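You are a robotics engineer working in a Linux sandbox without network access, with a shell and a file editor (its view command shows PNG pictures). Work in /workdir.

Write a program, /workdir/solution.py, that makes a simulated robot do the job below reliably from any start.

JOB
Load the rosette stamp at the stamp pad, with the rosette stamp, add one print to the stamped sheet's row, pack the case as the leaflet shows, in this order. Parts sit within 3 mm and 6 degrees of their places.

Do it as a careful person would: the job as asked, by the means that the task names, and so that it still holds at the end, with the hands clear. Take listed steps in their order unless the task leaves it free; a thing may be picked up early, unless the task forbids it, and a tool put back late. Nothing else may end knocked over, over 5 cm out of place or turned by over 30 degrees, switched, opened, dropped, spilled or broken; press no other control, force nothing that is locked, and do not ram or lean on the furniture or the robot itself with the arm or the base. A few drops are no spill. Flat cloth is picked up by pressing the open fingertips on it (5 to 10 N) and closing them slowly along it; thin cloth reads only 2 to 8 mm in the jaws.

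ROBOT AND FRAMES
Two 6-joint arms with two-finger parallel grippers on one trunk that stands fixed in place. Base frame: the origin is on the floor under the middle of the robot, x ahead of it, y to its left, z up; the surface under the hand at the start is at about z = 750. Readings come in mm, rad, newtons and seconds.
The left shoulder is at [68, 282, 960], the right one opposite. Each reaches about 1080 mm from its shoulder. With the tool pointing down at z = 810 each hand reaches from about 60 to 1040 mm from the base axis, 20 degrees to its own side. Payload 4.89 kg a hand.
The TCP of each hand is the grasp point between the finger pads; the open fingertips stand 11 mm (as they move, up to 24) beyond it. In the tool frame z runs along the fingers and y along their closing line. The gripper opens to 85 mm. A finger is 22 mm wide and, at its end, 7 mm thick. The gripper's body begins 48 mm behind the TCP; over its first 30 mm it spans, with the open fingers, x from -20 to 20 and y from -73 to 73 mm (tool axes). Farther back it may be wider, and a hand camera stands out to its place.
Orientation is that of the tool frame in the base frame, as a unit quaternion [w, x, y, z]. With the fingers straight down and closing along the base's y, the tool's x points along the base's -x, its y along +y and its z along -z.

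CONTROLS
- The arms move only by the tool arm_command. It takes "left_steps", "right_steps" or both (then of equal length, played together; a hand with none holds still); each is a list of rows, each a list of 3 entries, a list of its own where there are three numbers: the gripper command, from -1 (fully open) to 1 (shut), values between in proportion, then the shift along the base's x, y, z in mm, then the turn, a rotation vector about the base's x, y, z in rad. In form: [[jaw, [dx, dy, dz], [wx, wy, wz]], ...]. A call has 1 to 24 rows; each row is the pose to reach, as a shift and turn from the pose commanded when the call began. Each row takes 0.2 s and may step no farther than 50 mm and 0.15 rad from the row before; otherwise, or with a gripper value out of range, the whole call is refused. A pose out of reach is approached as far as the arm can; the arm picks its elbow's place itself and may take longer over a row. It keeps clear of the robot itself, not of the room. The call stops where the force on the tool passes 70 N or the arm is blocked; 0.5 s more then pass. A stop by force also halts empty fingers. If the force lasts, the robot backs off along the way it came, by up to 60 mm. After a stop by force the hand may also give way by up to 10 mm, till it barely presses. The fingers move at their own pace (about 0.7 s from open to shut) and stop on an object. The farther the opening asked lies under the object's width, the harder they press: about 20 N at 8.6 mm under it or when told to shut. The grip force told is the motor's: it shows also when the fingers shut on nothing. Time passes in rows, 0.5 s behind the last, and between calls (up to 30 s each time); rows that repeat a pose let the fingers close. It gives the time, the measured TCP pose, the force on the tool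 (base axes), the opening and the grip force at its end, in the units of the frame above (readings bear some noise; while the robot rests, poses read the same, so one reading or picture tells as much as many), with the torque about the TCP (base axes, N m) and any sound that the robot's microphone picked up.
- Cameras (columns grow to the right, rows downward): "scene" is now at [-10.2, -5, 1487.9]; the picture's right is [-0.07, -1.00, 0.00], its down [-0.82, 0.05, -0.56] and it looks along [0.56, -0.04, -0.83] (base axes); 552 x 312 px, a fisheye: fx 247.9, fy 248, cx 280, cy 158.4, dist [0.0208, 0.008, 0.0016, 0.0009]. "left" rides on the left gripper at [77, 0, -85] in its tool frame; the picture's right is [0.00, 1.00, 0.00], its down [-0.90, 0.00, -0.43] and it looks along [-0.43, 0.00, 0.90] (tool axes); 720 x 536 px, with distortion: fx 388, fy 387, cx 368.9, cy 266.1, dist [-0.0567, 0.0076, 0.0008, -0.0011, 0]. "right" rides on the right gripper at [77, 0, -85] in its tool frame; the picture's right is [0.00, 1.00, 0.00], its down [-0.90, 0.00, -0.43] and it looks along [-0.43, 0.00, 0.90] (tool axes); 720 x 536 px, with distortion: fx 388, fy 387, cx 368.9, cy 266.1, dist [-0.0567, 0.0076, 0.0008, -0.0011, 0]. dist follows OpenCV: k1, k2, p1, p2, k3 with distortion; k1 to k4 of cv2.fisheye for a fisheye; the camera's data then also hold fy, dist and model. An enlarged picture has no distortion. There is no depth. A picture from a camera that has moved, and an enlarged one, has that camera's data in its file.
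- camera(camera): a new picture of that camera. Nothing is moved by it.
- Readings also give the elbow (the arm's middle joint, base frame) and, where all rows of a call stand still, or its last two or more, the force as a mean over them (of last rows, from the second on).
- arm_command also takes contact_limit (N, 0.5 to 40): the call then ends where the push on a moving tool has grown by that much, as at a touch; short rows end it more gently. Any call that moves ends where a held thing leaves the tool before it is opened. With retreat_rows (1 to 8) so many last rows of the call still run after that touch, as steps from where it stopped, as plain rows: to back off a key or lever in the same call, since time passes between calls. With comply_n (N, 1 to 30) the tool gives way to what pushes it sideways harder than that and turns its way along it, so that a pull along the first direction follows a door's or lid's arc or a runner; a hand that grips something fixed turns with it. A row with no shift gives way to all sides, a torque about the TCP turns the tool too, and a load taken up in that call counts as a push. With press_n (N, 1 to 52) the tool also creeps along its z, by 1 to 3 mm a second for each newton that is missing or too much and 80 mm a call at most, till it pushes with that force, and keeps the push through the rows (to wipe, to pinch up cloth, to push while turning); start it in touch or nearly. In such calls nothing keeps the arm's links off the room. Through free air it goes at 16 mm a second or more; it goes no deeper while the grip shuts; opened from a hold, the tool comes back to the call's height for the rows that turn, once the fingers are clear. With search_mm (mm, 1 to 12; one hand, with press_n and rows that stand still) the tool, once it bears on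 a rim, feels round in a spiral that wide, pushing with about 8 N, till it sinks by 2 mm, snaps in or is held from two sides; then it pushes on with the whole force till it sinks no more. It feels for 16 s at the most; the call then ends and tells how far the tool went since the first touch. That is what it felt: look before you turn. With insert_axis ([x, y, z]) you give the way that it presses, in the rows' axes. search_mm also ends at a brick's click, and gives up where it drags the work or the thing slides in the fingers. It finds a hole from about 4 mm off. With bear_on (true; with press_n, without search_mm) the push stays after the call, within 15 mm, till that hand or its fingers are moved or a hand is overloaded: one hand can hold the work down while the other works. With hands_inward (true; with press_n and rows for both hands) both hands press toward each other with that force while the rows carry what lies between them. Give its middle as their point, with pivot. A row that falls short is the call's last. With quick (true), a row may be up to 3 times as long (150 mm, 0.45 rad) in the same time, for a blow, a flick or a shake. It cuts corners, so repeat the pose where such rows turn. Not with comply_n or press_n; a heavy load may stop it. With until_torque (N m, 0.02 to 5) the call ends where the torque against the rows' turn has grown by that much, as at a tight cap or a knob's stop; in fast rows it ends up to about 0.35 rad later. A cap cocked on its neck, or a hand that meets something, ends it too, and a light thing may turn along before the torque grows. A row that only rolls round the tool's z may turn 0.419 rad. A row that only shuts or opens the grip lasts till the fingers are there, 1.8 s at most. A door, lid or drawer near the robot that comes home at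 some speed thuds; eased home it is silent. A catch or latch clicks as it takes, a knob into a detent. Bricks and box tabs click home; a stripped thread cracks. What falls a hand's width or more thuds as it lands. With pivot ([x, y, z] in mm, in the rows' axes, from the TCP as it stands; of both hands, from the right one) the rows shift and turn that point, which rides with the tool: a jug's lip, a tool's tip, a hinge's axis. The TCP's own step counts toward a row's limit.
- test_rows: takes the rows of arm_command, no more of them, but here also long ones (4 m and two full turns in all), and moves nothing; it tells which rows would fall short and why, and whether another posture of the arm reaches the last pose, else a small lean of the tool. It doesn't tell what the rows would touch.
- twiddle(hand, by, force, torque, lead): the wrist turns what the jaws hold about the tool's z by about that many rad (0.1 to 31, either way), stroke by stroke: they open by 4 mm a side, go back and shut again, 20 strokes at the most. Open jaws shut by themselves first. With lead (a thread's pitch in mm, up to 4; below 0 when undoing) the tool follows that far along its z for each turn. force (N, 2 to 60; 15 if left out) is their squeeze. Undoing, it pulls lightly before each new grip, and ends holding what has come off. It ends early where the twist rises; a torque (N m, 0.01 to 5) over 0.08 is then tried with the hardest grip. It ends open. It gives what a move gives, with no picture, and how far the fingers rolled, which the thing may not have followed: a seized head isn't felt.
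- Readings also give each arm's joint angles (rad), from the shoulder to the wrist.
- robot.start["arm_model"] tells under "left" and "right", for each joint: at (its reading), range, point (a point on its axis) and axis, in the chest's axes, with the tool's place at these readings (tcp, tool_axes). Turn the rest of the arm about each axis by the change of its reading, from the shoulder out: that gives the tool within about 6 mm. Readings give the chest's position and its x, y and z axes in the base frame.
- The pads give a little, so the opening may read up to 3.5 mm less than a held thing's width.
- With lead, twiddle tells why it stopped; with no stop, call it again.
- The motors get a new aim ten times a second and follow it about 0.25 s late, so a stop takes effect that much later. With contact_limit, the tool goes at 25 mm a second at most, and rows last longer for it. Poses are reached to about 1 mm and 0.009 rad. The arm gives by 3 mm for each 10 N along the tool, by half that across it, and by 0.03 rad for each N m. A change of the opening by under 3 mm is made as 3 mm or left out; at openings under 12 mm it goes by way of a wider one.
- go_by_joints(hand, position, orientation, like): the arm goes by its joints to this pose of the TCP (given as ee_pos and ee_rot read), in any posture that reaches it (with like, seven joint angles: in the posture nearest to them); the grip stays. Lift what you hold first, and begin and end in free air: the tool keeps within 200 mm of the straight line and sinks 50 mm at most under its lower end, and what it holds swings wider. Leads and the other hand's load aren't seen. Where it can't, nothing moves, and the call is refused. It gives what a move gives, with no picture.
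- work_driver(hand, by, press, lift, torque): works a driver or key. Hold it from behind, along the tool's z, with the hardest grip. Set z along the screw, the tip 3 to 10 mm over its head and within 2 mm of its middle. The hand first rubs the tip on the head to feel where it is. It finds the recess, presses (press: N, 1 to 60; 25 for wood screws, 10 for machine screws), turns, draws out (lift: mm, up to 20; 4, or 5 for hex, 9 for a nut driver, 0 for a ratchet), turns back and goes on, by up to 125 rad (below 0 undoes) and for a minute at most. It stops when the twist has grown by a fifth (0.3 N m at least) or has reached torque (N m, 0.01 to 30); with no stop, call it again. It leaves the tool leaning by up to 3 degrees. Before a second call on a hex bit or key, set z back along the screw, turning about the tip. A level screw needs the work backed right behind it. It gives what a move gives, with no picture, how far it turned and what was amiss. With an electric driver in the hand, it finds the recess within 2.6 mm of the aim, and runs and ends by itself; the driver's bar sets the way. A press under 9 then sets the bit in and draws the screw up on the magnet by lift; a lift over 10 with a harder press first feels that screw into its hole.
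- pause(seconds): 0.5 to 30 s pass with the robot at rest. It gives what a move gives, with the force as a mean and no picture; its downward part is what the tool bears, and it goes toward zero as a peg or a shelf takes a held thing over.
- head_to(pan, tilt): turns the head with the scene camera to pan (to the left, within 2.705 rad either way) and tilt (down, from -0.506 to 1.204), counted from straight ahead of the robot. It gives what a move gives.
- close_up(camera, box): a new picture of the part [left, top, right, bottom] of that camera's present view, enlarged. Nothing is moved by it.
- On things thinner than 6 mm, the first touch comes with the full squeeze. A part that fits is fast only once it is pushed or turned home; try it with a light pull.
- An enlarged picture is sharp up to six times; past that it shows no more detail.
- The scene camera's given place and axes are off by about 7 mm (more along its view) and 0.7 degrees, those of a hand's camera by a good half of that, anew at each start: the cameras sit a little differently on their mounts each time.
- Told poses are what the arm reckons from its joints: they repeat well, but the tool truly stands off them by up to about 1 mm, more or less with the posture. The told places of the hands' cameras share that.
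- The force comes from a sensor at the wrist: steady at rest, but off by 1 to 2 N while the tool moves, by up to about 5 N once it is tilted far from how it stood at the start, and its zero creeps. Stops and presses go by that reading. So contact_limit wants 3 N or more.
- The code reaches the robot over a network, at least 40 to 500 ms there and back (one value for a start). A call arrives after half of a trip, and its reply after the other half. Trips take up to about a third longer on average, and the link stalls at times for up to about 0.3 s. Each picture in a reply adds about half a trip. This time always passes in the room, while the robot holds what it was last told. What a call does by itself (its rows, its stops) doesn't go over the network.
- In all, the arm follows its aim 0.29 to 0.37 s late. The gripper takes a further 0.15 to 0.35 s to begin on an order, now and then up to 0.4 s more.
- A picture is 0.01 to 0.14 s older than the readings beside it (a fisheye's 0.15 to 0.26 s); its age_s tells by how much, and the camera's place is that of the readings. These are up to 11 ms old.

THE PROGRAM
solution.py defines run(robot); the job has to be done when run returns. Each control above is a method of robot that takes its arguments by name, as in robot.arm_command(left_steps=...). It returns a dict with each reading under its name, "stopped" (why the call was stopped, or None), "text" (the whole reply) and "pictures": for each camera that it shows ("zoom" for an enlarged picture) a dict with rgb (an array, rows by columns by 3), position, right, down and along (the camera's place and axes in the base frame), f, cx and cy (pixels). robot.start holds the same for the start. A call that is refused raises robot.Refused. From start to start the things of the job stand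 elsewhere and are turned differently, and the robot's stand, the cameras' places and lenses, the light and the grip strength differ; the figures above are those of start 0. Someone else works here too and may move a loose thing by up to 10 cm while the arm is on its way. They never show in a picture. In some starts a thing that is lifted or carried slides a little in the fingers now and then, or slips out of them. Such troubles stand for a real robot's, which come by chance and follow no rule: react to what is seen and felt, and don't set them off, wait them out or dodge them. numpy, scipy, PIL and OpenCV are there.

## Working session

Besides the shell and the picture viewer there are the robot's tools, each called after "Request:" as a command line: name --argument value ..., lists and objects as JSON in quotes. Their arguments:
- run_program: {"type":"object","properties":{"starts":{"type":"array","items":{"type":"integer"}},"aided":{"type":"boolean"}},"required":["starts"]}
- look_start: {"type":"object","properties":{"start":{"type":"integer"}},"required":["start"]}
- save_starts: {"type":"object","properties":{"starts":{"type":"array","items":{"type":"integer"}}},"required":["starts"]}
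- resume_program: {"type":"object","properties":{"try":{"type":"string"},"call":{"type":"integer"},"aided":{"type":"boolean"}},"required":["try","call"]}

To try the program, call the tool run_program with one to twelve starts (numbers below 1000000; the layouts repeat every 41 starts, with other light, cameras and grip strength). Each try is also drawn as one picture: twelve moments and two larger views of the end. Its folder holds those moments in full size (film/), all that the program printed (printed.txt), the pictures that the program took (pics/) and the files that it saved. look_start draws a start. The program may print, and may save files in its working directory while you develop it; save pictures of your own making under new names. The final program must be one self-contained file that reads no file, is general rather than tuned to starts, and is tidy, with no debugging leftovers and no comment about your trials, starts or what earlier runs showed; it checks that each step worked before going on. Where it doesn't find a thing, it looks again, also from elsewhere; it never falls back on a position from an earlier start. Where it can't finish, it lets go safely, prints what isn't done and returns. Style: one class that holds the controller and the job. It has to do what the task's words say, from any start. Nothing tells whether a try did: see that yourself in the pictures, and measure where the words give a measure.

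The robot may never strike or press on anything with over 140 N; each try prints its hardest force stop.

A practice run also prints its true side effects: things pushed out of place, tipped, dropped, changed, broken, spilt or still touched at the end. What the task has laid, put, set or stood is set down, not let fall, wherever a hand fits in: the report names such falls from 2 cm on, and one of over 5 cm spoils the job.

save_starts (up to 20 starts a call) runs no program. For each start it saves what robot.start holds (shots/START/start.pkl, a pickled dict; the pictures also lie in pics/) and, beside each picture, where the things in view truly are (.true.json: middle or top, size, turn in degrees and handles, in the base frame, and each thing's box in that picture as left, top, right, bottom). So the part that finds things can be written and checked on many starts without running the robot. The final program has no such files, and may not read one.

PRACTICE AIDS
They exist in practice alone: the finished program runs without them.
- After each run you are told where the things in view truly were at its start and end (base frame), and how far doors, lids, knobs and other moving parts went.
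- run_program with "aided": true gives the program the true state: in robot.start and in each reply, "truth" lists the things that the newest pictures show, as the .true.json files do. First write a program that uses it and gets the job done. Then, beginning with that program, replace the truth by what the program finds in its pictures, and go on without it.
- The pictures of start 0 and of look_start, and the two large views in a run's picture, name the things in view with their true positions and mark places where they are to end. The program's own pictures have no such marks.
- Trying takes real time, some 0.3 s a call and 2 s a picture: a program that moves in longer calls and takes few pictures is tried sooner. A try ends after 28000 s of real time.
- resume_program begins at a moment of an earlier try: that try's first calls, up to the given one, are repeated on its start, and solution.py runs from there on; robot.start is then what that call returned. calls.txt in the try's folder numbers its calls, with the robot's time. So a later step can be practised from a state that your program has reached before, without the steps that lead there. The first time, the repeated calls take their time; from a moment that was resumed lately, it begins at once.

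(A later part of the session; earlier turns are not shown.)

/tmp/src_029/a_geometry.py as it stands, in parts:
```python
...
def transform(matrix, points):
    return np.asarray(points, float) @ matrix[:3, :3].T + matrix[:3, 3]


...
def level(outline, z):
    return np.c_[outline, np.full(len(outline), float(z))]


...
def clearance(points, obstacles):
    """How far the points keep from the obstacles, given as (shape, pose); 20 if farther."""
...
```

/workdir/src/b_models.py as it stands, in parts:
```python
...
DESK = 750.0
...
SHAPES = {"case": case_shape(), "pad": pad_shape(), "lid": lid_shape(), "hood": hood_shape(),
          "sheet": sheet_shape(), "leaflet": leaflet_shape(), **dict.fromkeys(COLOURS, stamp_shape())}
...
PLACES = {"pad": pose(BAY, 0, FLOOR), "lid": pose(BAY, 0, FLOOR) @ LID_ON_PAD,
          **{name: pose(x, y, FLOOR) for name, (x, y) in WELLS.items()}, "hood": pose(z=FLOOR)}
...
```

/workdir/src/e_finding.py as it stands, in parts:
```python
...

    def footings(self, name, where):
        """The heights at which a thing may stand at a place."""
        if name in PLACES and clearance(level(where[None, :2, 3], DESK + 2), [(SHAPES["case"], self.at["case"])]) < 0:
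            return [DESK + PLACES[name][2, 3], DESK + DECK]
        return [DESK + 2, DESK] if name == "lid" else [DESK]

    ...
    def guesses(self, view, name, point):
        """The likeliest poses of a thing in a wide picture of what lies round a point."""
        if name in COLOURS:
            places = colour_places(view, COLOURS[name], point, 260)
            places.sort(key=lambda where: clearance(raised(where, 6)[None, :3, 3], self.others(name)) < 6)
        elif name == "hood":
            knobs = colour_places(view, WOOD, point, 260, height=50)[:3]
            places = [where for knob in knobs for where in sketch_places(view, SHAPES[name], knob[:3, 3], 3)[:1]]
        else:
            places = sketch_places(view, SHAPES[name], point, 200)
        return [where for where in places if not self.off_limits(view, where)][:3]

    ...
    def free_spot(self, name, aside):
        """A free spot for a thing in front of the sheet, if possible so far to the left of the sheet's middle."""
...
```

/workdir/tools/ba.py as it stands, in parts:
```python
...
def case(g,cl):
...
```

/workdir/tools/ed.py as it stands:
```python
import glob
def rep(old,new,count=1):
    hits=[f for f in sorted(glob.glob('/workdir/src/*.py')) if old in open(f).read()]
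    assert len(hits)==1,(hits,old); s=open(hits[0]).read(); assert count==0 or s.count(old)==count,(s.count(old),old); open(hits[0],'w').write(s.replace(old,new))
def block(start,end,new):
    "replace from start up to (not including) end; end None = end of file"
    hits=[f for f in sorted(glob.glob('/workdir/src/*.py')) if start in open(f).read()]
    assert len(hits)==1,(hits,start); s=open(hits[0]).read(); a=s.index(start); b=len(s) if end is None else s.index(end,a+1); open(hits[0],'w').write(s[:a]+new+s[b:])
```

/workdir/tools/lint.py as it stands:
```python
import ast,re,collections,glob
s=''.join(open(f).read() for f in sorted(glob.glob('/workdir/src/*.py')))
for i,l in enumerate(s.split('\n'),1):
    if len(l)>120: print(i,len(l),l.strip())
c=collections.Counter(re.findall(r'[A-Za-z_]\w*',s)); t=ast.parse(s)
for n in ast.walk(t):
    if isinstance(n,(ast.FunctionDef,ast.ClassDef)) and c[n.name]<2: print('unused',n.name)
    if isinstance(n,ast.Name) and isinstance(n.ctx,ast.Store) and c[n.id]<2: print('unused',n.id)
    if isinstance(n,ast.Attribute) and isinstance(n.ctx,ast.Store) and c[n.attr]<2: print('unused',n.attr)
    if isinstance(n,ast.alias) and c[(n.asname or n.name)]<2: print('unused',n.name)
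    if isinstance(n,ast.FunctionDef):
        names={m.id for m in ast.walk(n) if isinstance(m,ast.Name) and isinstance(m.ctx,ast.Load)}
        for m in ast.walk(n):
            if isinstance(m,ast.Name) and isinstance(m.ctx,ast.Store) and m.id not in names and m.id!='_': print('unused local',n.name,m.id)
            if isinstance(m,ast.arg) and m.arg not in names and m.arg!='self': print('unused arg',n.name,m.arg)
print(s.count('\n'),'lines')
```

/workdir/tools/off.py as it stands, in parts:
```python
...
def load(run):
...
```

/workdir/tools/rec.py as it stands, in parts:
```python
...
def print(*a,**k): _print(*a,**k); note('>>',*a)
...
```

```bash
cd /workdir; cat src/f_handling.py src/g_job.py
```

```text
    # ------------------------------------------------------------ handling things

    def obstacles(self, name, later=False):
        """What the hand and a thing have to keep clear of, now or once the earlier parts are packed."""
        things = [(SHAPES[other], where) for other, where in self.at.items() if other not in (name, "sheet")]
        if later and name in WELLS:
            things += [(SHAPES["lid"], self.at["case"] @ PLACES["lid"])]
        return things + [(TABLE, np.eye(4))]

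    def strain(self, hand, tool, opening, obstacles):
        """How awkward a tool pose is; infinite if the arm cannot take it or the hand hits something."""
        _, stretch, roll = posture(hand, tool)
        stretch = max(stretch, posture(hand, raised(tool, 50))[1])
        if stretch > FULL_STRETCH or abs(roll) > WRIST_ROLL or tilt(tool @ DOWNWARD) > FULL_LEAN:
            return np.inf
        room = clearance(transform(tool, hand_points(opening)), obstacles)
        if room < 0.5:
            return np.inf
        return max(0.0, stretch - EASY_STRETCH) / 12 + max(0.0, 5 - room) / 3 + 0.15 * roll ** 2

    def best_place(self, hand, name, grip, base, places, later=False):
        """Of the places on a base, the least awkward one for a grip, with its strain."""
        opening, obstacles = SHAPES[name].width + 9, self.obstacles(name, later)
        frame = self.at[base] if base else np.eye(4)
        return min(((self.strain(hand, frame @ place @ grip, opening, obstacles), place) for place in places),
                   key=lambda option: option[0])

    def distrust(self, hand, tool):
        """A cost for a grip with the fingers where they have missed before, and for a hand posed as it was then."""
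        return sum(2 * (apart(tool, missed) < 15 and abs(tool[:3, 1] @ missed[:3, 1]) > 0.9)
                   + (apart(tool, missed) < 60 and other == hand and np.trace(tool[:3, :3].T @ missed[:3, :3]) > 2.7)
                   for other, missed in self.misses)

    def choose_grip(self, name, stations):
        """The least awkward free hand and grip for taking a thing and bringing it to each station,
        a (base, places) pair."""
        best, choice = np.inf, None
        for grip, hand in product(sorted(SHAPES[name].grips, key=lambda grip: grip[2, 2]), self.free_hands()):
            cost = (4 * (np.pi - tilt(grip)) + 1.5 * (name == "pad" and abs(grip[0, 3]) > 15)
                    + self.resting[hand] + self.distrust(hand, self.at[name] @ grip))
            for base, places in [(name, [np.eye(4)])] + stations:
                if cost < best:
                    cost += self.best_place(hand, name, grip, base, places, later=base == "case")[0]
            if cost < best:
                best, choice = cost, (hand, grip)
        return choice

    def pick(self, hand, name, grip):
        model = SHAPES[name]
        self.jaws[hand] = model.width + 9
        self.travel(hand, raised(self.at[name] @ grip, 50))
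        unmoved = self.confirm(hand, name)
        target = self.at[name] @ grip
        if not unmoved:
            self.misses.append((hand, target))
            raise Setback(f"the {name} is not where it was seen")
        blocked = self.feel(hand, raised(target, 25), target, stride=5, limit=7)
        if not blocked:
            self.set_jaws(hand, 0.0)
        if blocked or abs(self.opening(hand) - model.width) > 3.5:
            self.misses.append((hand, target))
            self.set_jaws(hand, model.width + 9)
            self.move(hand, raised(self.tool(hand), 50))
            raise Setback(f"the fingers did not {'get down to' if blocked else 'close on'} the {name}")
        origin = self.at.pop(name)
        self.held[hand] = Record(name=name, model=model, origin=origin, pose=inverse(self.tool(hand)) @ origin)
        self.packed.discard(name)
        lifted = self.tool(hand)
        self.move(hand, raised(lifted, 8), raised(lifted, 16), raised(lifted, 34), stride=6)

    def carry(self, hand, where):
        """Bring the held thing over a pose, as low as is safe on the way."""
        load = self.held[hand]
        target = where @ inverse(load.pose)
        points = np.vstack([hand_points(round(load.model.width)), transform(load.pose, load.model.skin)])
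        obstacles = self.obstacles(load.name)
        for height in (42, 52, 68, 90):
            ends = [raised(end, DESK + height - (end @ load.pose)[2, 3]) for end in (self.tool(hand), target)]
            if all(clearance(transform(step, points), obstacles) > 7 for step in self.line(hand, *ends, 12.0)):
                break
        self.travel(hand, raised(target, DESK + 42 - where[2, 3]), ends[1][2, 3])

    def inspect_hold(self, hand):
        """Measure how the held thing sits in the fingers: by its label if that can be read, else by its outline."""
        load, tool = self.held[hand], self.tool(hand)
        guess, stamp = tool @ load.pose, load.name in WELLS
        view = self.look_at(hand, load.name, guess)
        readings = (self.measure_stamp(view, load.name, raised(guess, -slide), 12) for slide in (0, 4, 8) if stamp)
        where = next((reading for reading in readings if reading is not None), None)
        if where is None:
            pads = tool @ pose(z=15)
            starts = tipped(guess, pads, [(0, pitch) for pitch in (0, -0.12, 0.12, -0.24, 0.24)])
            if load.name == "hood":
                starts += [guess @ pose(y=slide, yaw=twist)
                           for slide, twist in product((0, -7, 7), (0, -0.08, 0.08, -0.16, 0.16))][1:]
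            where, quality = self.best_fit(view, load.name, starts, 2 * IN_JAWS, (1.5, 4, 8), pads)
            if quality < (0.85 if stamp else 0.55):
                self.put_back(hand)
                raise Setback(f"the {load.name} cannot be made out in the fingers")
        load.pose = inverse(tool) @ where

    def hover(self, hand, base, places):
        """Hold the thing over a place on a base; gives the tool pose at which it would stand there.
        If the base has moved, it is looked for; a big thing would block the view and is first put back."""
        load = self.held[hand]
        strain, place = self.best_place(hand, load.name, inverse(load.pose), base, places)
        if strain == np.inf:
            self.put_back(hand)
            raise Setback(f"the {load.name} cannot be brought to its place in this grip")
        self.carry(hand, self.at[base] @ place if base else place)
        if base is None:
            load.origin = place
        elif not self.confirm(hand, base):
            if load.name not in WELLS:
                self.put_back(hand)
            self.find(hand, base)
            raise Setback(f"the {base} has been moved")
        self.inspect_hold(hand)
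        return (self.at[base] @ place if base else place) @ inverse(load.pose)

    def way_in(self, name, base):
        """The shifts from its seat through which a thing comes down. A stamp stops just short of touching, so
        that it leaves no mark. The lid goes round the pad before it is centred in the bay, and keeps to the
        back until the finger there has passed the pad's back wall."""
        if name != "lid" or base is None:
            return [pose(z=z) for z in ((7, 1.0) if name in WELLS else (13, -2.5))]
        x, y = (inverse(self.at[base] @ PLACES["pad"]) @ self.at["pad"])[:2, 3]
        back, front = np.clip([y + 1.3, y - 0.5], -1.2, 1.9)
        way = [(x, back, 13), (x, back, 8), (0, back, 7), (0, back, 3.5), (0, front, 3.3), (0, front, 3.1),
               (0, front, -2.5)]
        return [pose(*self.at[base][:3, :3] @ shift) for shift in way]

    def put(self, hand, base, places):
        """Set the held thing down by feel at one of the places on a base. A thing that catches on a rim is
        tried a little to each side."""
        name = self.held[hand].name
        for aside in ([], polar([0.9] * 4), polar([1.3] * 6)):
            seat = self.hover(hand, base, places)
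            way = [shift @ seat for shift in self.way_in(name, base)]
            self.move(hand, raised(way[0], 12), raised(way[0], 1), stride=6)
            for x, y in [(0, 0), *aside]:
                self.feel(hand, *(pose(x, y) @ step for step in way), stride=1.05, limit=4)
                if self.tool(hand)[2, 3] - seat[2, 3] < 2.7:
                    return self.let_go(hand)
                self.move(hand, raised(self.tool(hand), way[0][2, 3] + 1 - self.tool(hand)[2, 3]), stride=3)
            self.move(hand, raised(self.tool(hand), 20), stride=5)
        self.put_back(hand)
        raise Setback(f"the {name} does not go into its place")

    def put_back(self, hand):
        """Set the held thing down by feel where it was taken from, or on the free spot it was brought to."""
        load = self.held[hand]
        self.carry(hand, load.origin)
        self.feel(hand, raised(load.origin, -8) @ inverse(load.pose), stride=2, limit=4)
        self.let_go(hand)

    def let_go(self, hand):
        load, self.held[hand] = self.held[hand], None
        self.at[load.name] = self.tool(hand) @ load.pose
        self.set_jaws(hand, load.model.width + 9)
        tool = self.tool(hand)
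        self.move(hand, raised(tool, 10), raised(tool, 25), raised(tool, 60), stride=12)

    def press(self, hand, seat, force=10.0):
        """Press straight down for a moment, from over the tool pose at which the touch is expected."""
        self.move(hand, raised(seat, 14), raised(seat, 3), stride=6)
        unloaded, reached = self.lift_force(hand), 0.0
        self.feel(hand, raised(seat, -1.5), stride=1.0, limit=force)
        for _ in range(6):
            reached = self.lift_force(hand) - unloaded
            if reached > force - 1 or abs(self.tool(hand)[2, 3] - seat[2, 3]) > 2.8:
                break
            self.move(hand, raised(self.tool(hand), -min(GIVE * (force - reached), 2.5)), stride=1.0)
        self.play(hand, [self.tool(hand)] * 3)
        miss = abs(self.tool(hand)[2, 3] - seat[2, 3])
        self.move(hand, raised(self.tool(hand), 12), raised(self.tool(hand), 36), stride=4)
        if reached < 0.7 * force or miss > 2.8:
            raise Setback("the stamp could not be pressed down")

    # ------------------------------------------------------------ the job

    def nearer_hand(self, name):
        """The free hand that is better placed for looking at a thing."""
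        place = self.at[name][:2, 3] if name in self.at else ZONES[name]
        return min(self.free_hands(),
                   key=lambda hand: np.linalg.norm(place - SHOULDER[:2] * [1, SIDE[hand]]) + 100 * self.resting[hand])

    def holder(self, name):
        return next((hand for hand, load in self.held.items() if load and load.name == name), None)

    def take(self, name, stations, relay=True):
        """Have a thing in a grip that suits the stations, by way of a free spot if need be; gives the hand."""
        if not self.holder(name):
            self.find(self.nearer_hand(name), name)
            if toppled(self.at[name]):
                self.stand_up(name)
            choice = self.choose_grip(name, stations)
            if relay and (not choice or self.distrust(choice[0], self.at[name] @ choice[1]) > 3):
                self.set_aside(name)
                return self.take(name, stations, relay=False)
            if not choice:
                raise Setback(f"there is no way to take the {name}")
            self.pick(choice[0], name, choice[1])
        return self.holder(name)

    def stand_up(self, name):
        """Set a toppled stamp down on a free spot, so nearly upright that it rights itself. Where no grip
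        allows that, it is first laid down there, within easier reach."""
        spot = self.free_spot(name, 30)
        for stance in (pose(z=7.5, pitch=0.8), pose(z=9, pitch=0.95), LYING):
            places = [spot @ pose(yaw=turn) @ stance for turn in turns(12)]
            choice = self.choose_grip(name, [(None, places)])
            if choice:
                hand, grip = choice
                self.pick(hand, name, grip)
                self.held[hand].origin = self.best_place(hand, name, grip, None, places)[1]
                self.put_back(hand)
                self.find(hand, name)
                break
        if toppled(self.at[name]):
            raise Setback(f"the {name} lies on its side")

    def set_aside(self, name, aside=30):
        """Move a thing to a free spot of the desk, turned about as it will lie in the case, or the hood back
        to where it first stood."""
        places = [self.first_at.get(name)]
        if name != "hood":
            spot = self.free_spot(name, aside)
            places = [spot @ pose(yaw=heading(self.at["case"]) + turn) for turn in (0, -0.6, 0.6, -1.2, 1.2)]
        hand = self.take(name, [(None, places)], relay=False)
        if name == "lid" and "pad" not in self.at:
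            self.note("pad", self.held[hand].origin @ inverse(LID_ON_PAD))
        self.put(hand, None, places)

    def find_sheet(self):
        """Find the sheet, and the leaflet that stands behind it; open fingers would hide the leaflet's sides."""
        self.find("left", "sheet")
        if abs(wrap(heading(self.at["sheet"]) + np.pi / 2)) > np.pi / 2:
            self.note("sheet", self.at["sheet"] @ pose(yaw=np.pi))
        self.set_jaws("left", 0.0)
        view, self.jaws["left"] = self.look("left"), JAWS
        fits = [self.fit(view, "leaflet", self.at["sheet"] @ pose(x, y), 4 * STANDING, 20)
                for x, y in product(range(0, 130, 30), (175, 195, 215))]
        self.note("leaflet", max(fits, key=lambda found: self.support(view, "leaflet", *found))[0])

    def plan_print(self):
        """Find the sheet's row of prints, and work out where the next one belongs."""
        for x, y in product((-50, 50), (120, -120, 0)):
            self.face("left", transform(self.at["sheet"], [x, y, 0]), 220)
            if not self.confirm("left", "sheet"):
                self.find("left", "sheet")
                raise Setback("the sheet has been moved")
            row = np.array(self.prints("left", pose(x, y)))
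            if len(row) > 1:
                axis, place = np.argmax(np.ptp(row, axis=0)), row.mean(axis=0)
                pitch = np.ptp(row[:, axis]) / (len(row) - 1)
                place[axis] -= np.sign(place[axis]) * pitch * (len(row) + 1) / 2
                self.print_place = pose(*place)
                return
        raise Setback("the sheet shows no row of prints")

    def paper(self, height=0.0):
        """The places on the sheet for the stamp that is to print."""
        return "sheet", [self.print_place @ pose(z=height, yaw=turn) for turn in turns(12)]

    def load_stamp(self):
        hand = self.take("rosette", [self.paper()])
        self.press(hand, self.hover(hand, "pad", [pose(0, -1, FELT, turn) for turn in turns(12)]))

    def press_print(self):
        """Stand the stamp on the sheet and press on its top. Unlike a held stamp it then lies quite flat,
        and does not push the paper aside."""
        hand = self.take("rosette", [self.paper()])
        footing = np.clip(self.held[hand].origin[2, 3] - self.at["sheet"][2, 3], 0, 1.5)
        self.put(hand, *self.paper(footing + PAPER_GAP))
        if not (self.confirm(hand, "sheet") and self.confirm(hand, "rosette")):
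            self.find(hand, "sheet")
            self.find(hand, "rosette")
        stamp = self.at["rosette"]
        if apart(stamp, self.at["sheet"] @ self.print_place) > 1.8 or tilt(stamp) > 0.05:
            raise Setback("the stamp does not stand in the row")
        tops = [levelled(stamp, DESK) @ pose(yaw=turn) @ pinch(0, 11 * np.cos(lean), STAMP_HEIGHT, 0, lean)
                for lean in (0.25, 0.4, 0.55) for turn in turns(24)]
        top = min(tops, key=lambda tool: self.strain(hand, tool, 0, self.obstacles("rosette")) - 4 * tilt(tool))
        self.jaws[hand] = 0.0
        self.move(hand, raised(self.tool(hand), 10), raised(top, 45))
        self.pressed = True
        self.press(hand, top)

    def print_shows(self):
        """Lift the stamp off the sheet and look for the new print."""
        hand = self.take("rosette", [])
        self.face(hand, (self.at["sheet"] @ self.print_place)[:3, 3], 200)
        if not self.confirm(hand, "sheet"):
            self.find(hand, "sheet")
            raise Setback("the sheet has been moved")
        return any(apart(pose(*middle), self.print_place) < 8 for middle in self.prints(hand, self.print_place))

    def make_print(self):
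        """Load the rosette stamp and print with it; a press is repeated only if it has left no print."""
        if not (self.pressed and self.persist(self.print_shows)):
            self.persist(self.load_stamp)
            self.press_print()
            if not self.persist(self.print_shows):
                raise Setback("the stamp has left no print")

    def in_place(self, name):
        error = inverse(self.at["case"] @ PLACES[name]) @ self.at[name]
        room_for_lid = name != "pad" or error[1, 3] < 1.3
        return (room_for_lid and np.linalg.norm(error[:2, 3]) < 2.2 and abs(error[2, 3]) < 3.0
                and tilt(error) < 0.05 and abs(wrap(heading(error), 2 * np.pi / FOLDS[name])) < 0.06)

    def pack(self, name):
        if name in COVERED and not self.holder(name):
            self.check_under(name)
        station = "case", [PLACES[name] @ pose(yaw=turn) for turn in turns(FOLDS[name])]
        hand = self.take(name, [station])
        self.put(hand, *station)
        self.still_there(self.find(hand, name), "case")
        if not self.in_place(name):
            raise Setback(f"the {name} does not sit right")
        self.packed.add(name)

    def check_under(self, cover):
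        """See that the parts that go under a cover are in their places, and pack again any that is not.
        A cover that has come down wrongly on the case is first taken off."""
        self.find(self.nearer_hand(cover), cover)
        if clearance(transform(self.at[cover], SHAPES[cover].skin), [(SHAPES["case"], self.at["case"])]) < 8 - 5 * (cover == "hood"):
            self.persist(self.set_aside, cover)
        hand = self.nearer_hand("case")
        self.find(hand, "case")
        for name in COVERED[cover]:
            if not (name in self.packed and self.confirm(hand, name) and self.in_place(name)):
                self.packed.discard(name)
                self.find(self.nearer_hand(name), name)
                if self.in_place(name):
                    self.packed.add(name)
                else:
                    self.persist(self.pack, name)

    def persist(self, step, *arguments):
        """Try a step again after a setback; each step carries on from how things then are."""
        for tries_left in reversed(range(TRIES)):
            try:
                return step(*arguments)
            except Setback as setback:
                if not tries_left:
                    raise
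                print(f"Trying again: {setback}.")

    def steps(self):
        def packing(*names):
            return [(f"pack the {name}", self.pack, name) for name in names]

        return [("find the case", self.calibrate, "right"),
                ("find the hood", self.find, "right", "hood"),
                ("calibrate the left camera", self.calibrate, "left"),
                ("find the sheet", self.find_sheet),
                ("find the row of prints", self.plan_print),
                ("find the rosette", self.find, "left", "rosette"),
                ("find the star", self.find, "left", "star"),
                ("take the lid off the pad", self.set_aside, "lid", 180),
                ("bring the pad within reach of both hands", self.set_aside, "pad"),
                ("load the rosette stamp and add the print", self.make_print),
                ("free both hands for packing", self.set_aside, "rosette", 300),
                *packing("pad", "lid", "rosette", "star"),
                ("find the stamps in the tray", self.note_stamps, "right", list(COLOURS)[2:]),
                *packing("heart", "sun", "moon", "flower", "arrow", "hood")]

    def withdraw(self):
        """Set down whatever is held and take both hands clear."""
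        for hand in sorted(SIDE, key=self.resting.get):
            with suppress(Setback, self.robot.Refused):
                if self.held[hand]:
                    self.persist(self.put_back, hand)
                self.persist(self.rest, hand)

    def work(self):
        steps = self.steps()
        try:
            for _, *step in steps[self.steps_done:]:
                self.persist(*step)
                self.steps_done += 1
            print("The print is made and the case is packed.")
        except (Setback, self.robot.Refused) as trouble:
            print(f"Stopped: {trouble}.")
            print("Not done: " + "; ".join(title for title, *_ in steps[self.steps_done:]) + ".")
        self.withdraw()


def run(robot):
    StampJob(robot).work()
```

```bash
cd /workdir; cat tools/dev.py; cat tools/all.py; cat tools/rec.py | head -80; cat tools/build.sh; ls shots/0; python3 - <<'E'
import json
print(json.dumps(json.load(open('/workdir/shots/0/pics/'+sorted(f for f in __import__('os').listdir('/workdir/shots/0/pics') if 'scene.true' in f)[0])))[:2500])
E
```

```text
# dev.py [run call [patch]] : build the traced program, optionally resuming with the snapshot after that call
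import sys,glob,pickle,os,py_compile
a=sys.argv[1:]; blob=None; patch='{}'
if a:
    log,X=pickle.load(open(f'/workdir/runs/{a[0]}/log.pkl','rb')); blob=X[int(a[1])+1]; patch=a[2] if len(a)>2 else '{}'
s=''.join(open(f).read() for f in sorted(glob.glob('/workdir/src/*.py'))+['/workdir/tools/rec.py'])
s+=f"RESUME={blob!r}\nPATCH={patch}\nMAXGUESS={os.environ.get('G',3)}\nMAXSET={os.environ.get('S',3)}\n"+open('/workdir/tools/'+os.environ.get('TAIL','all.py')).read()
open('/workdir/solution.py','w').write(s); py_compile.compile('/workdir/solution.py',doraise=True)
class Abort(Exception): pass
def run(robot):
    if RESUME:
        robot.start['pictures']={h:robot.camera(camera=h)['pictures'][h] for h in SIDE}
    R,j=traced(robot); t0=time.time()
    if RESUME:
        restore(j,RESUME); vars(j).update(PATCH)
    n=[0]; f=j.search
    def search(h,name):
        for k,x in enumerate(f(h,name)):
            if k>=MAXGUESS: raise Abort('search')
            yield x
    j.search=search; init=Setback.__init__
    def count(s,*a):
        init(s,*a); n[0]+=1; note(f'#{len(R.log)-1} SETBACK',*a)
        if n[0]>MAXSET: raise Abort('setbacks')
    Setback.__init__=count
    try: j.work()
    except Exception: traceback.print_exc(limit=-3,file=__import__('sys').stdout)
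    finally: R.save(); print('real',round(time.time()-t0),'cpu',round(time.process_time()),'pictures',sum(x[0] in('camera','close_up') for x in R.log),round(sum(x[2].get('real',0) for x in R.log if x[0] in('camera','close_up'))))


# ======== practice only ========
import pickle, time, traceback
np.set_printoptions(precision=2,suppress=True,linewidth=200)
TRACE=open('trace.txt','w'); _print=print
def note(*a,**k): _print(*a,file=TRACE,flush=True)
def print(*a,**k): _print(*a,**k); note('>>',*a)
class Rec:
    def __init__(s,robot):
        s.r=robot; s.start=robot.start; s.Refused=robot.Refused; s.log=[('start',{},s.strip(robot.start))]; s.T={}; s.tr(robot.start); s.snaps={}; s.job=None
    def strip(s,r):
        r=dict(r); r['pictures']={k:{a:(b if a!='rgb' else cv2.imencode('.png',b,[cv2.IMWRITE_PNG_COMPRESSION,1])[1]) for a,b in p.items()} for k,p in r.get('pictures',{}).items()}; return r
    def tr(s,r):
        for t in r.get('truth') or []: s.T[t['name']]=t
    def __getattr__(s,n):
        def f(**k):
            s.snaps[len(s.log)]=snap(s.job)
            t0=time.time(); r=getattr(s.r,n)(**k); r['real']=time.time()-t0; s.log.append((n,k,s.strip(r))); s.tr(r)
            if r.get('stopped') and 'as much as was asked' not in r['stopped']: note(f'   #{len(s.log)-1} STOP',r['stopped'])
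            if 'heard' in r.get('text','') or 'sound' in r.get('text',''): note(f'   #{len(s.log)-1} SOUND',[l for l in r['text'].split('\n') if 'heard' in l or 'sound' in l])
            return r
        return f
    def save(s): pickle.dump((s.log,s.snaps),open('log.pkl','wb'))
    def true(s,n):
        t=s.T.get({'case':'stamp case','pad':'stamp pad','lid':'stamp pad lid','hood':'clear hood'}.get(n,n+' stamp'))
        return '' if t is None else f"true {t['centre'][:2]} {t['foot_top_z'][0]} {t['yaw']} t{t['tilt']}"
def snap(j):
    d={k:v for k,v in vars(j).items() if k not in('robot','state','lens','held') and not callable(v)}
    d['held']={h:l and (l.name,l.pose.copy(),l.origin) for h,l in j.held.items()}
    return pickle.dumps(d)
def restore(j,blob):
    d=pickle.loads(blob); d['held']={h:l and Record(name=l[0],model=SHAPES[l[0]],pose=l[1],origin=l[2] if len(l)>2 else None) for h,l in d['held'].items()}; vars(j).update(d)
def brief(T): return f"[{T[0,3]:.1f} {T[1,3]:.1f} {T[2,3]:.1f} | {np.degrees(heading(T)):.1f} t{np.degrees(tilt(T)):.1f}]"
def fmt(x):
    if isinstance(x,np.ndarray) and x.shape==(4,4): return brief(x)
    if isinstance(x,(float,np.floating)): return f'{x:.2f}'
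    if isinstance(x,(tuple,list)): return '('+' '.join(fmt(y) for y in x)+')'
    return str(x)
def traced(robot):
    R=Rec(robot); j=StampJob(R); R.job=j
    def say(*a): note(f"#{len(R.log)-1} t{j.state['time']:.0f}",*a,flush=True)
    def hook(n,after):
        f=getattr(j,n)
        def g(*a,**k):
            r=f(*a,**k); after(r,*a,**k); return r
        setattr(j,n,g)
    last={}
    def onfit(r,v,n,*a):
        if last.get((n,'v')) is not v or r[1]>last[n][1]: last[n]=r
        last[n,'v']=v
    hook('fit',onfit)
    hook('calibrate',lambda r,h:say('calib',h,j.optics[h][:3],j.optics[h][3:]*1000,brief(j.at['case'])))
    for m in('examine','examine_stamp'): hook(m,lambda r,h,n,g,t:say('exam',n,bool(r),brief(j.at[n]) if r else 'guess '+brief(g),fmt(last.get(n,[0,0])[1]),R.true(n)))
    hook('still_there',lambda r,v,n:say(' still',n,r,brief(j.at[n]),fmt(last.get(n,[0,0])[1]),R.true(n)))
    hook('choose_grip',lambda r,n,s:say('grip',n,r and (r[0],np.degrees(Rotation.from_matrix((r[1]@DOWNWARD)[:3,:3]).as_euler('ZYX')).round().tolist(),r[1][:3,3].round().tolist())))
    hook('prints',lambda r,h,p:say('prints',fmt(r)))
    hook('free_spot',lambda r,*a:say('spot',fmt(r)))
    f0=j.inspect_hold
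    def ih(h):
        l=j.held[h]; p=l.pose.copy(); f0(h); d=l.pose@inverse(p); say(' hold',l.name,(l.pose[:3,3]-p[:3,3]),np.degrees(Rotation.from_matrix(d[:3,:3]).as_rotvec()),fmt(last.get(l.name,[0,0])[1]),j.opening(h),R.true(l.name))
    j.inspect_hold=ih
    def onhover(r,h,*a): last['seat']=r
    hook('hover',onhover)
    def onfeel(r,h,*w,**k):
        if j.held[h]: say(' feel',r,j.tool(h)[:3,3]-last['seat'][:3,3],np.array(j.state[h+'_ft_force']))
    hook('feel',onfeel)
    def onplace(r,n):
        f=FOLDS[n]; e=inverse(j.at['case']@PLACES[n])@j.at[n]; say('PLACED',n,r,e[:3,3],fmt(np.degrees(wrap(heading(e),2*np.pi/f))),fmt(np.degrees(tilt(e))))
    hook('in_place',onplace)
    hook('press',lambda r,h,*a:say('pressed',[round(x[2][h+'_ft_force'][2],1) for x in R.log[-7:] if x[0]=='arm_command']))
    return R,j
#!/bin/bash
cd /workdir
if [ -n "$1" ]; then cat src/*.py tools/rec.py tools/$1 > solution.py; else cat src/*.py > solution.py; fi
python3 -m py_compile solution.py && wc -l solution.py
pics
start.pkl
{"time_s": 0.0, "things": [{"name": "rosette stamp", "centre": [869.0, 141.0, 763.0], "size": [27.0, 27.0, 27.0], "yaw": -109.0, "tilt": 0, "foot_top_z": [750.0, 777.0]}, {"name": "stamp pad", "centre": [818.0, 233.0, 757.0], "size": [86.0, 60.0, 14.0], "yaw": -59.0, "tilt": 0, "foot_top_z": [750.0, 764.0]}, {"name": "stamped sheet", "centre": [772.0, 9.0, 750.0], "corners": [[920.0, -96.0, 750.0], [921.0, 114.0, 750.0], [624.0, 115.0, 750.0], [623.0, -95.0, 750.0]], "top_z": 750.0, "own_corners": [[624.0, 115.0, 750.0], [623.0, -95.0, 750.0], [920.0, -96.0, 750.0], [921.0, 114.0, 750.0]], "lies_open": 1.0, "box": [240, 83, 292, 132]}, {"name": "stamp case", "centre": [561.0, -235.0, 756.0], "size": [256.0, 92.0, 13.0], "yaw": -85.0, "tilt": 0, "foot_top_z":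 [750.0, 763.0], "box": [296, 126, 365, 154]}, {"name": "stamp pad lid", "centre": [817.0, 233.0, 758.0], "size": [92.0, 63.0, 13.0], "yaw": -59.0, "tilt": 0, "foot_top_z": [752.0, 765.0], "box": [203, 92, 228, 109]}, {"name": "star stamp", "centre": [627.0, 168.0, 763.0], "size": [27.0, 27.0, 27.0], "yaw": -60.0, "tilt": 0, "foot_top_z": [750.0, 777.0]}, {"name": "heart stamp", "centre": [880.0, -197.0, 767.0], "size": [27.0, 27.0, 27.0], "yaw": -70.0, "tilt": 0, "foot_top_z": [754.0, 781.0]}, {"name": "sun stamp", "centre": [870.0, -243.0, 767.0], "size": [27.0, 27.0, 27.0], "yaw": -106.0, "tilt": 0, "foot_top_z": [754.0, 781.0]}, {"name": "moon stamp", "centre": [867.0, -284.0, 767.0], "size": [27.0, 27.0, 27.0], "yaw": -77.0, "tilt": 0, "foot_top_z": [754.0, 781.0]}, {"name": "flower stamp", "centre": [838.0, -193.0, 767.0], "size": [27.0, 27.0, 27.0], "yaw": -70.0, "tilt": 0, "foot_top_z": [754.0, 781.0]}, {"name": "arrow stamp", "centre": [822.0, -278.0, 767.0], "size": [27.0, 27.0, 27.0], "yaw": -87.0, "tilt": 0, "foot_top_z": [754.0, 781.0]}, {"name": "clear hood", "centre": [706.0, -248.0, 778.0], "size": [254.0, 90.0, 56.0], "yaw": -82.0, "tilt": 0, "foot_top_z": [750.0, 806.0], "box": [296, 96, 359, 126]}, {"name": "invoice", "centre": [705.0, -475.0, 750.0], "corners": [[814.0, -544.0, 750.0], [806.0, -396.0, 750.0], [596.0, -407.0, 750.0], [604.0, -555.0, 750.0]], "top_z": 750.0, "own_corners": [[596.0, -407.0, 750.0], [604.0, -555.0, 750.0], [814.0, -544.0, 750.0], [806.0, -396.0, 750.0]], "lies_open": 1.0, "box": [354, 95, 399, 133]}, {"name": "drop stamp", "centre": [817.0, -321.0, 767.0], "size": [27.0, 27.0, 27.0], "yaw": -121.0, "tilt": 0, "foot_top_z": [754.0, 781.0]}, {"name": "tick
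```

```bash
cd /workdir/tools; cat > /tmp/e.py <<'E'
from ed import *
rep('''        if clearance(transform(self.at[cover], SHAPES[cover].skin), [(SHAPES["case"], self.at["case"])]) < 8 - 5 * (cover == "hood"):
''','''        if self.over_case(transform(self.at[cover], SHAPES[cover].skin)):
''')
rep('''    def footings(self, name, where):
        """The heights at which a thing may stand at a place."""
        if name in PLACES and clearance(level(where[None, :2, 3], DESK + 2), [(SHAPES["case"], self.at["case"])]) < 0:
''','''    def over_case(self, points):
        """Whether any of some points lies over the case."""
        return clearance(level(points[:, :2], DESK + 2), [(SHAPES["case"], self.at["case"])]) < 0

    def footings(self, name, where):
        """The heights at which a thing may stand at a place."""
        if name in PLACES and self.over_case(where[None, :3, 3]):
''')
rep('''        places = [self.first_at.get(name)]
        if name != "hood":
            spot = self.free_spot(name, aside)
''','''        if name == "hood":
            places = [self.first_at[name]]
        else:
            spot = self.free_spot(name, aside)
''')
E
PYTHONPATH=. python3 /tmp/e.py; cd ..; python3 tools/lint.py; S=20 G=14 python3 tools/dev.py; rm -rf /tmp/src_032; cp -r src /tmp/src_032
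```

```text
unused __init__
1461 lines
```

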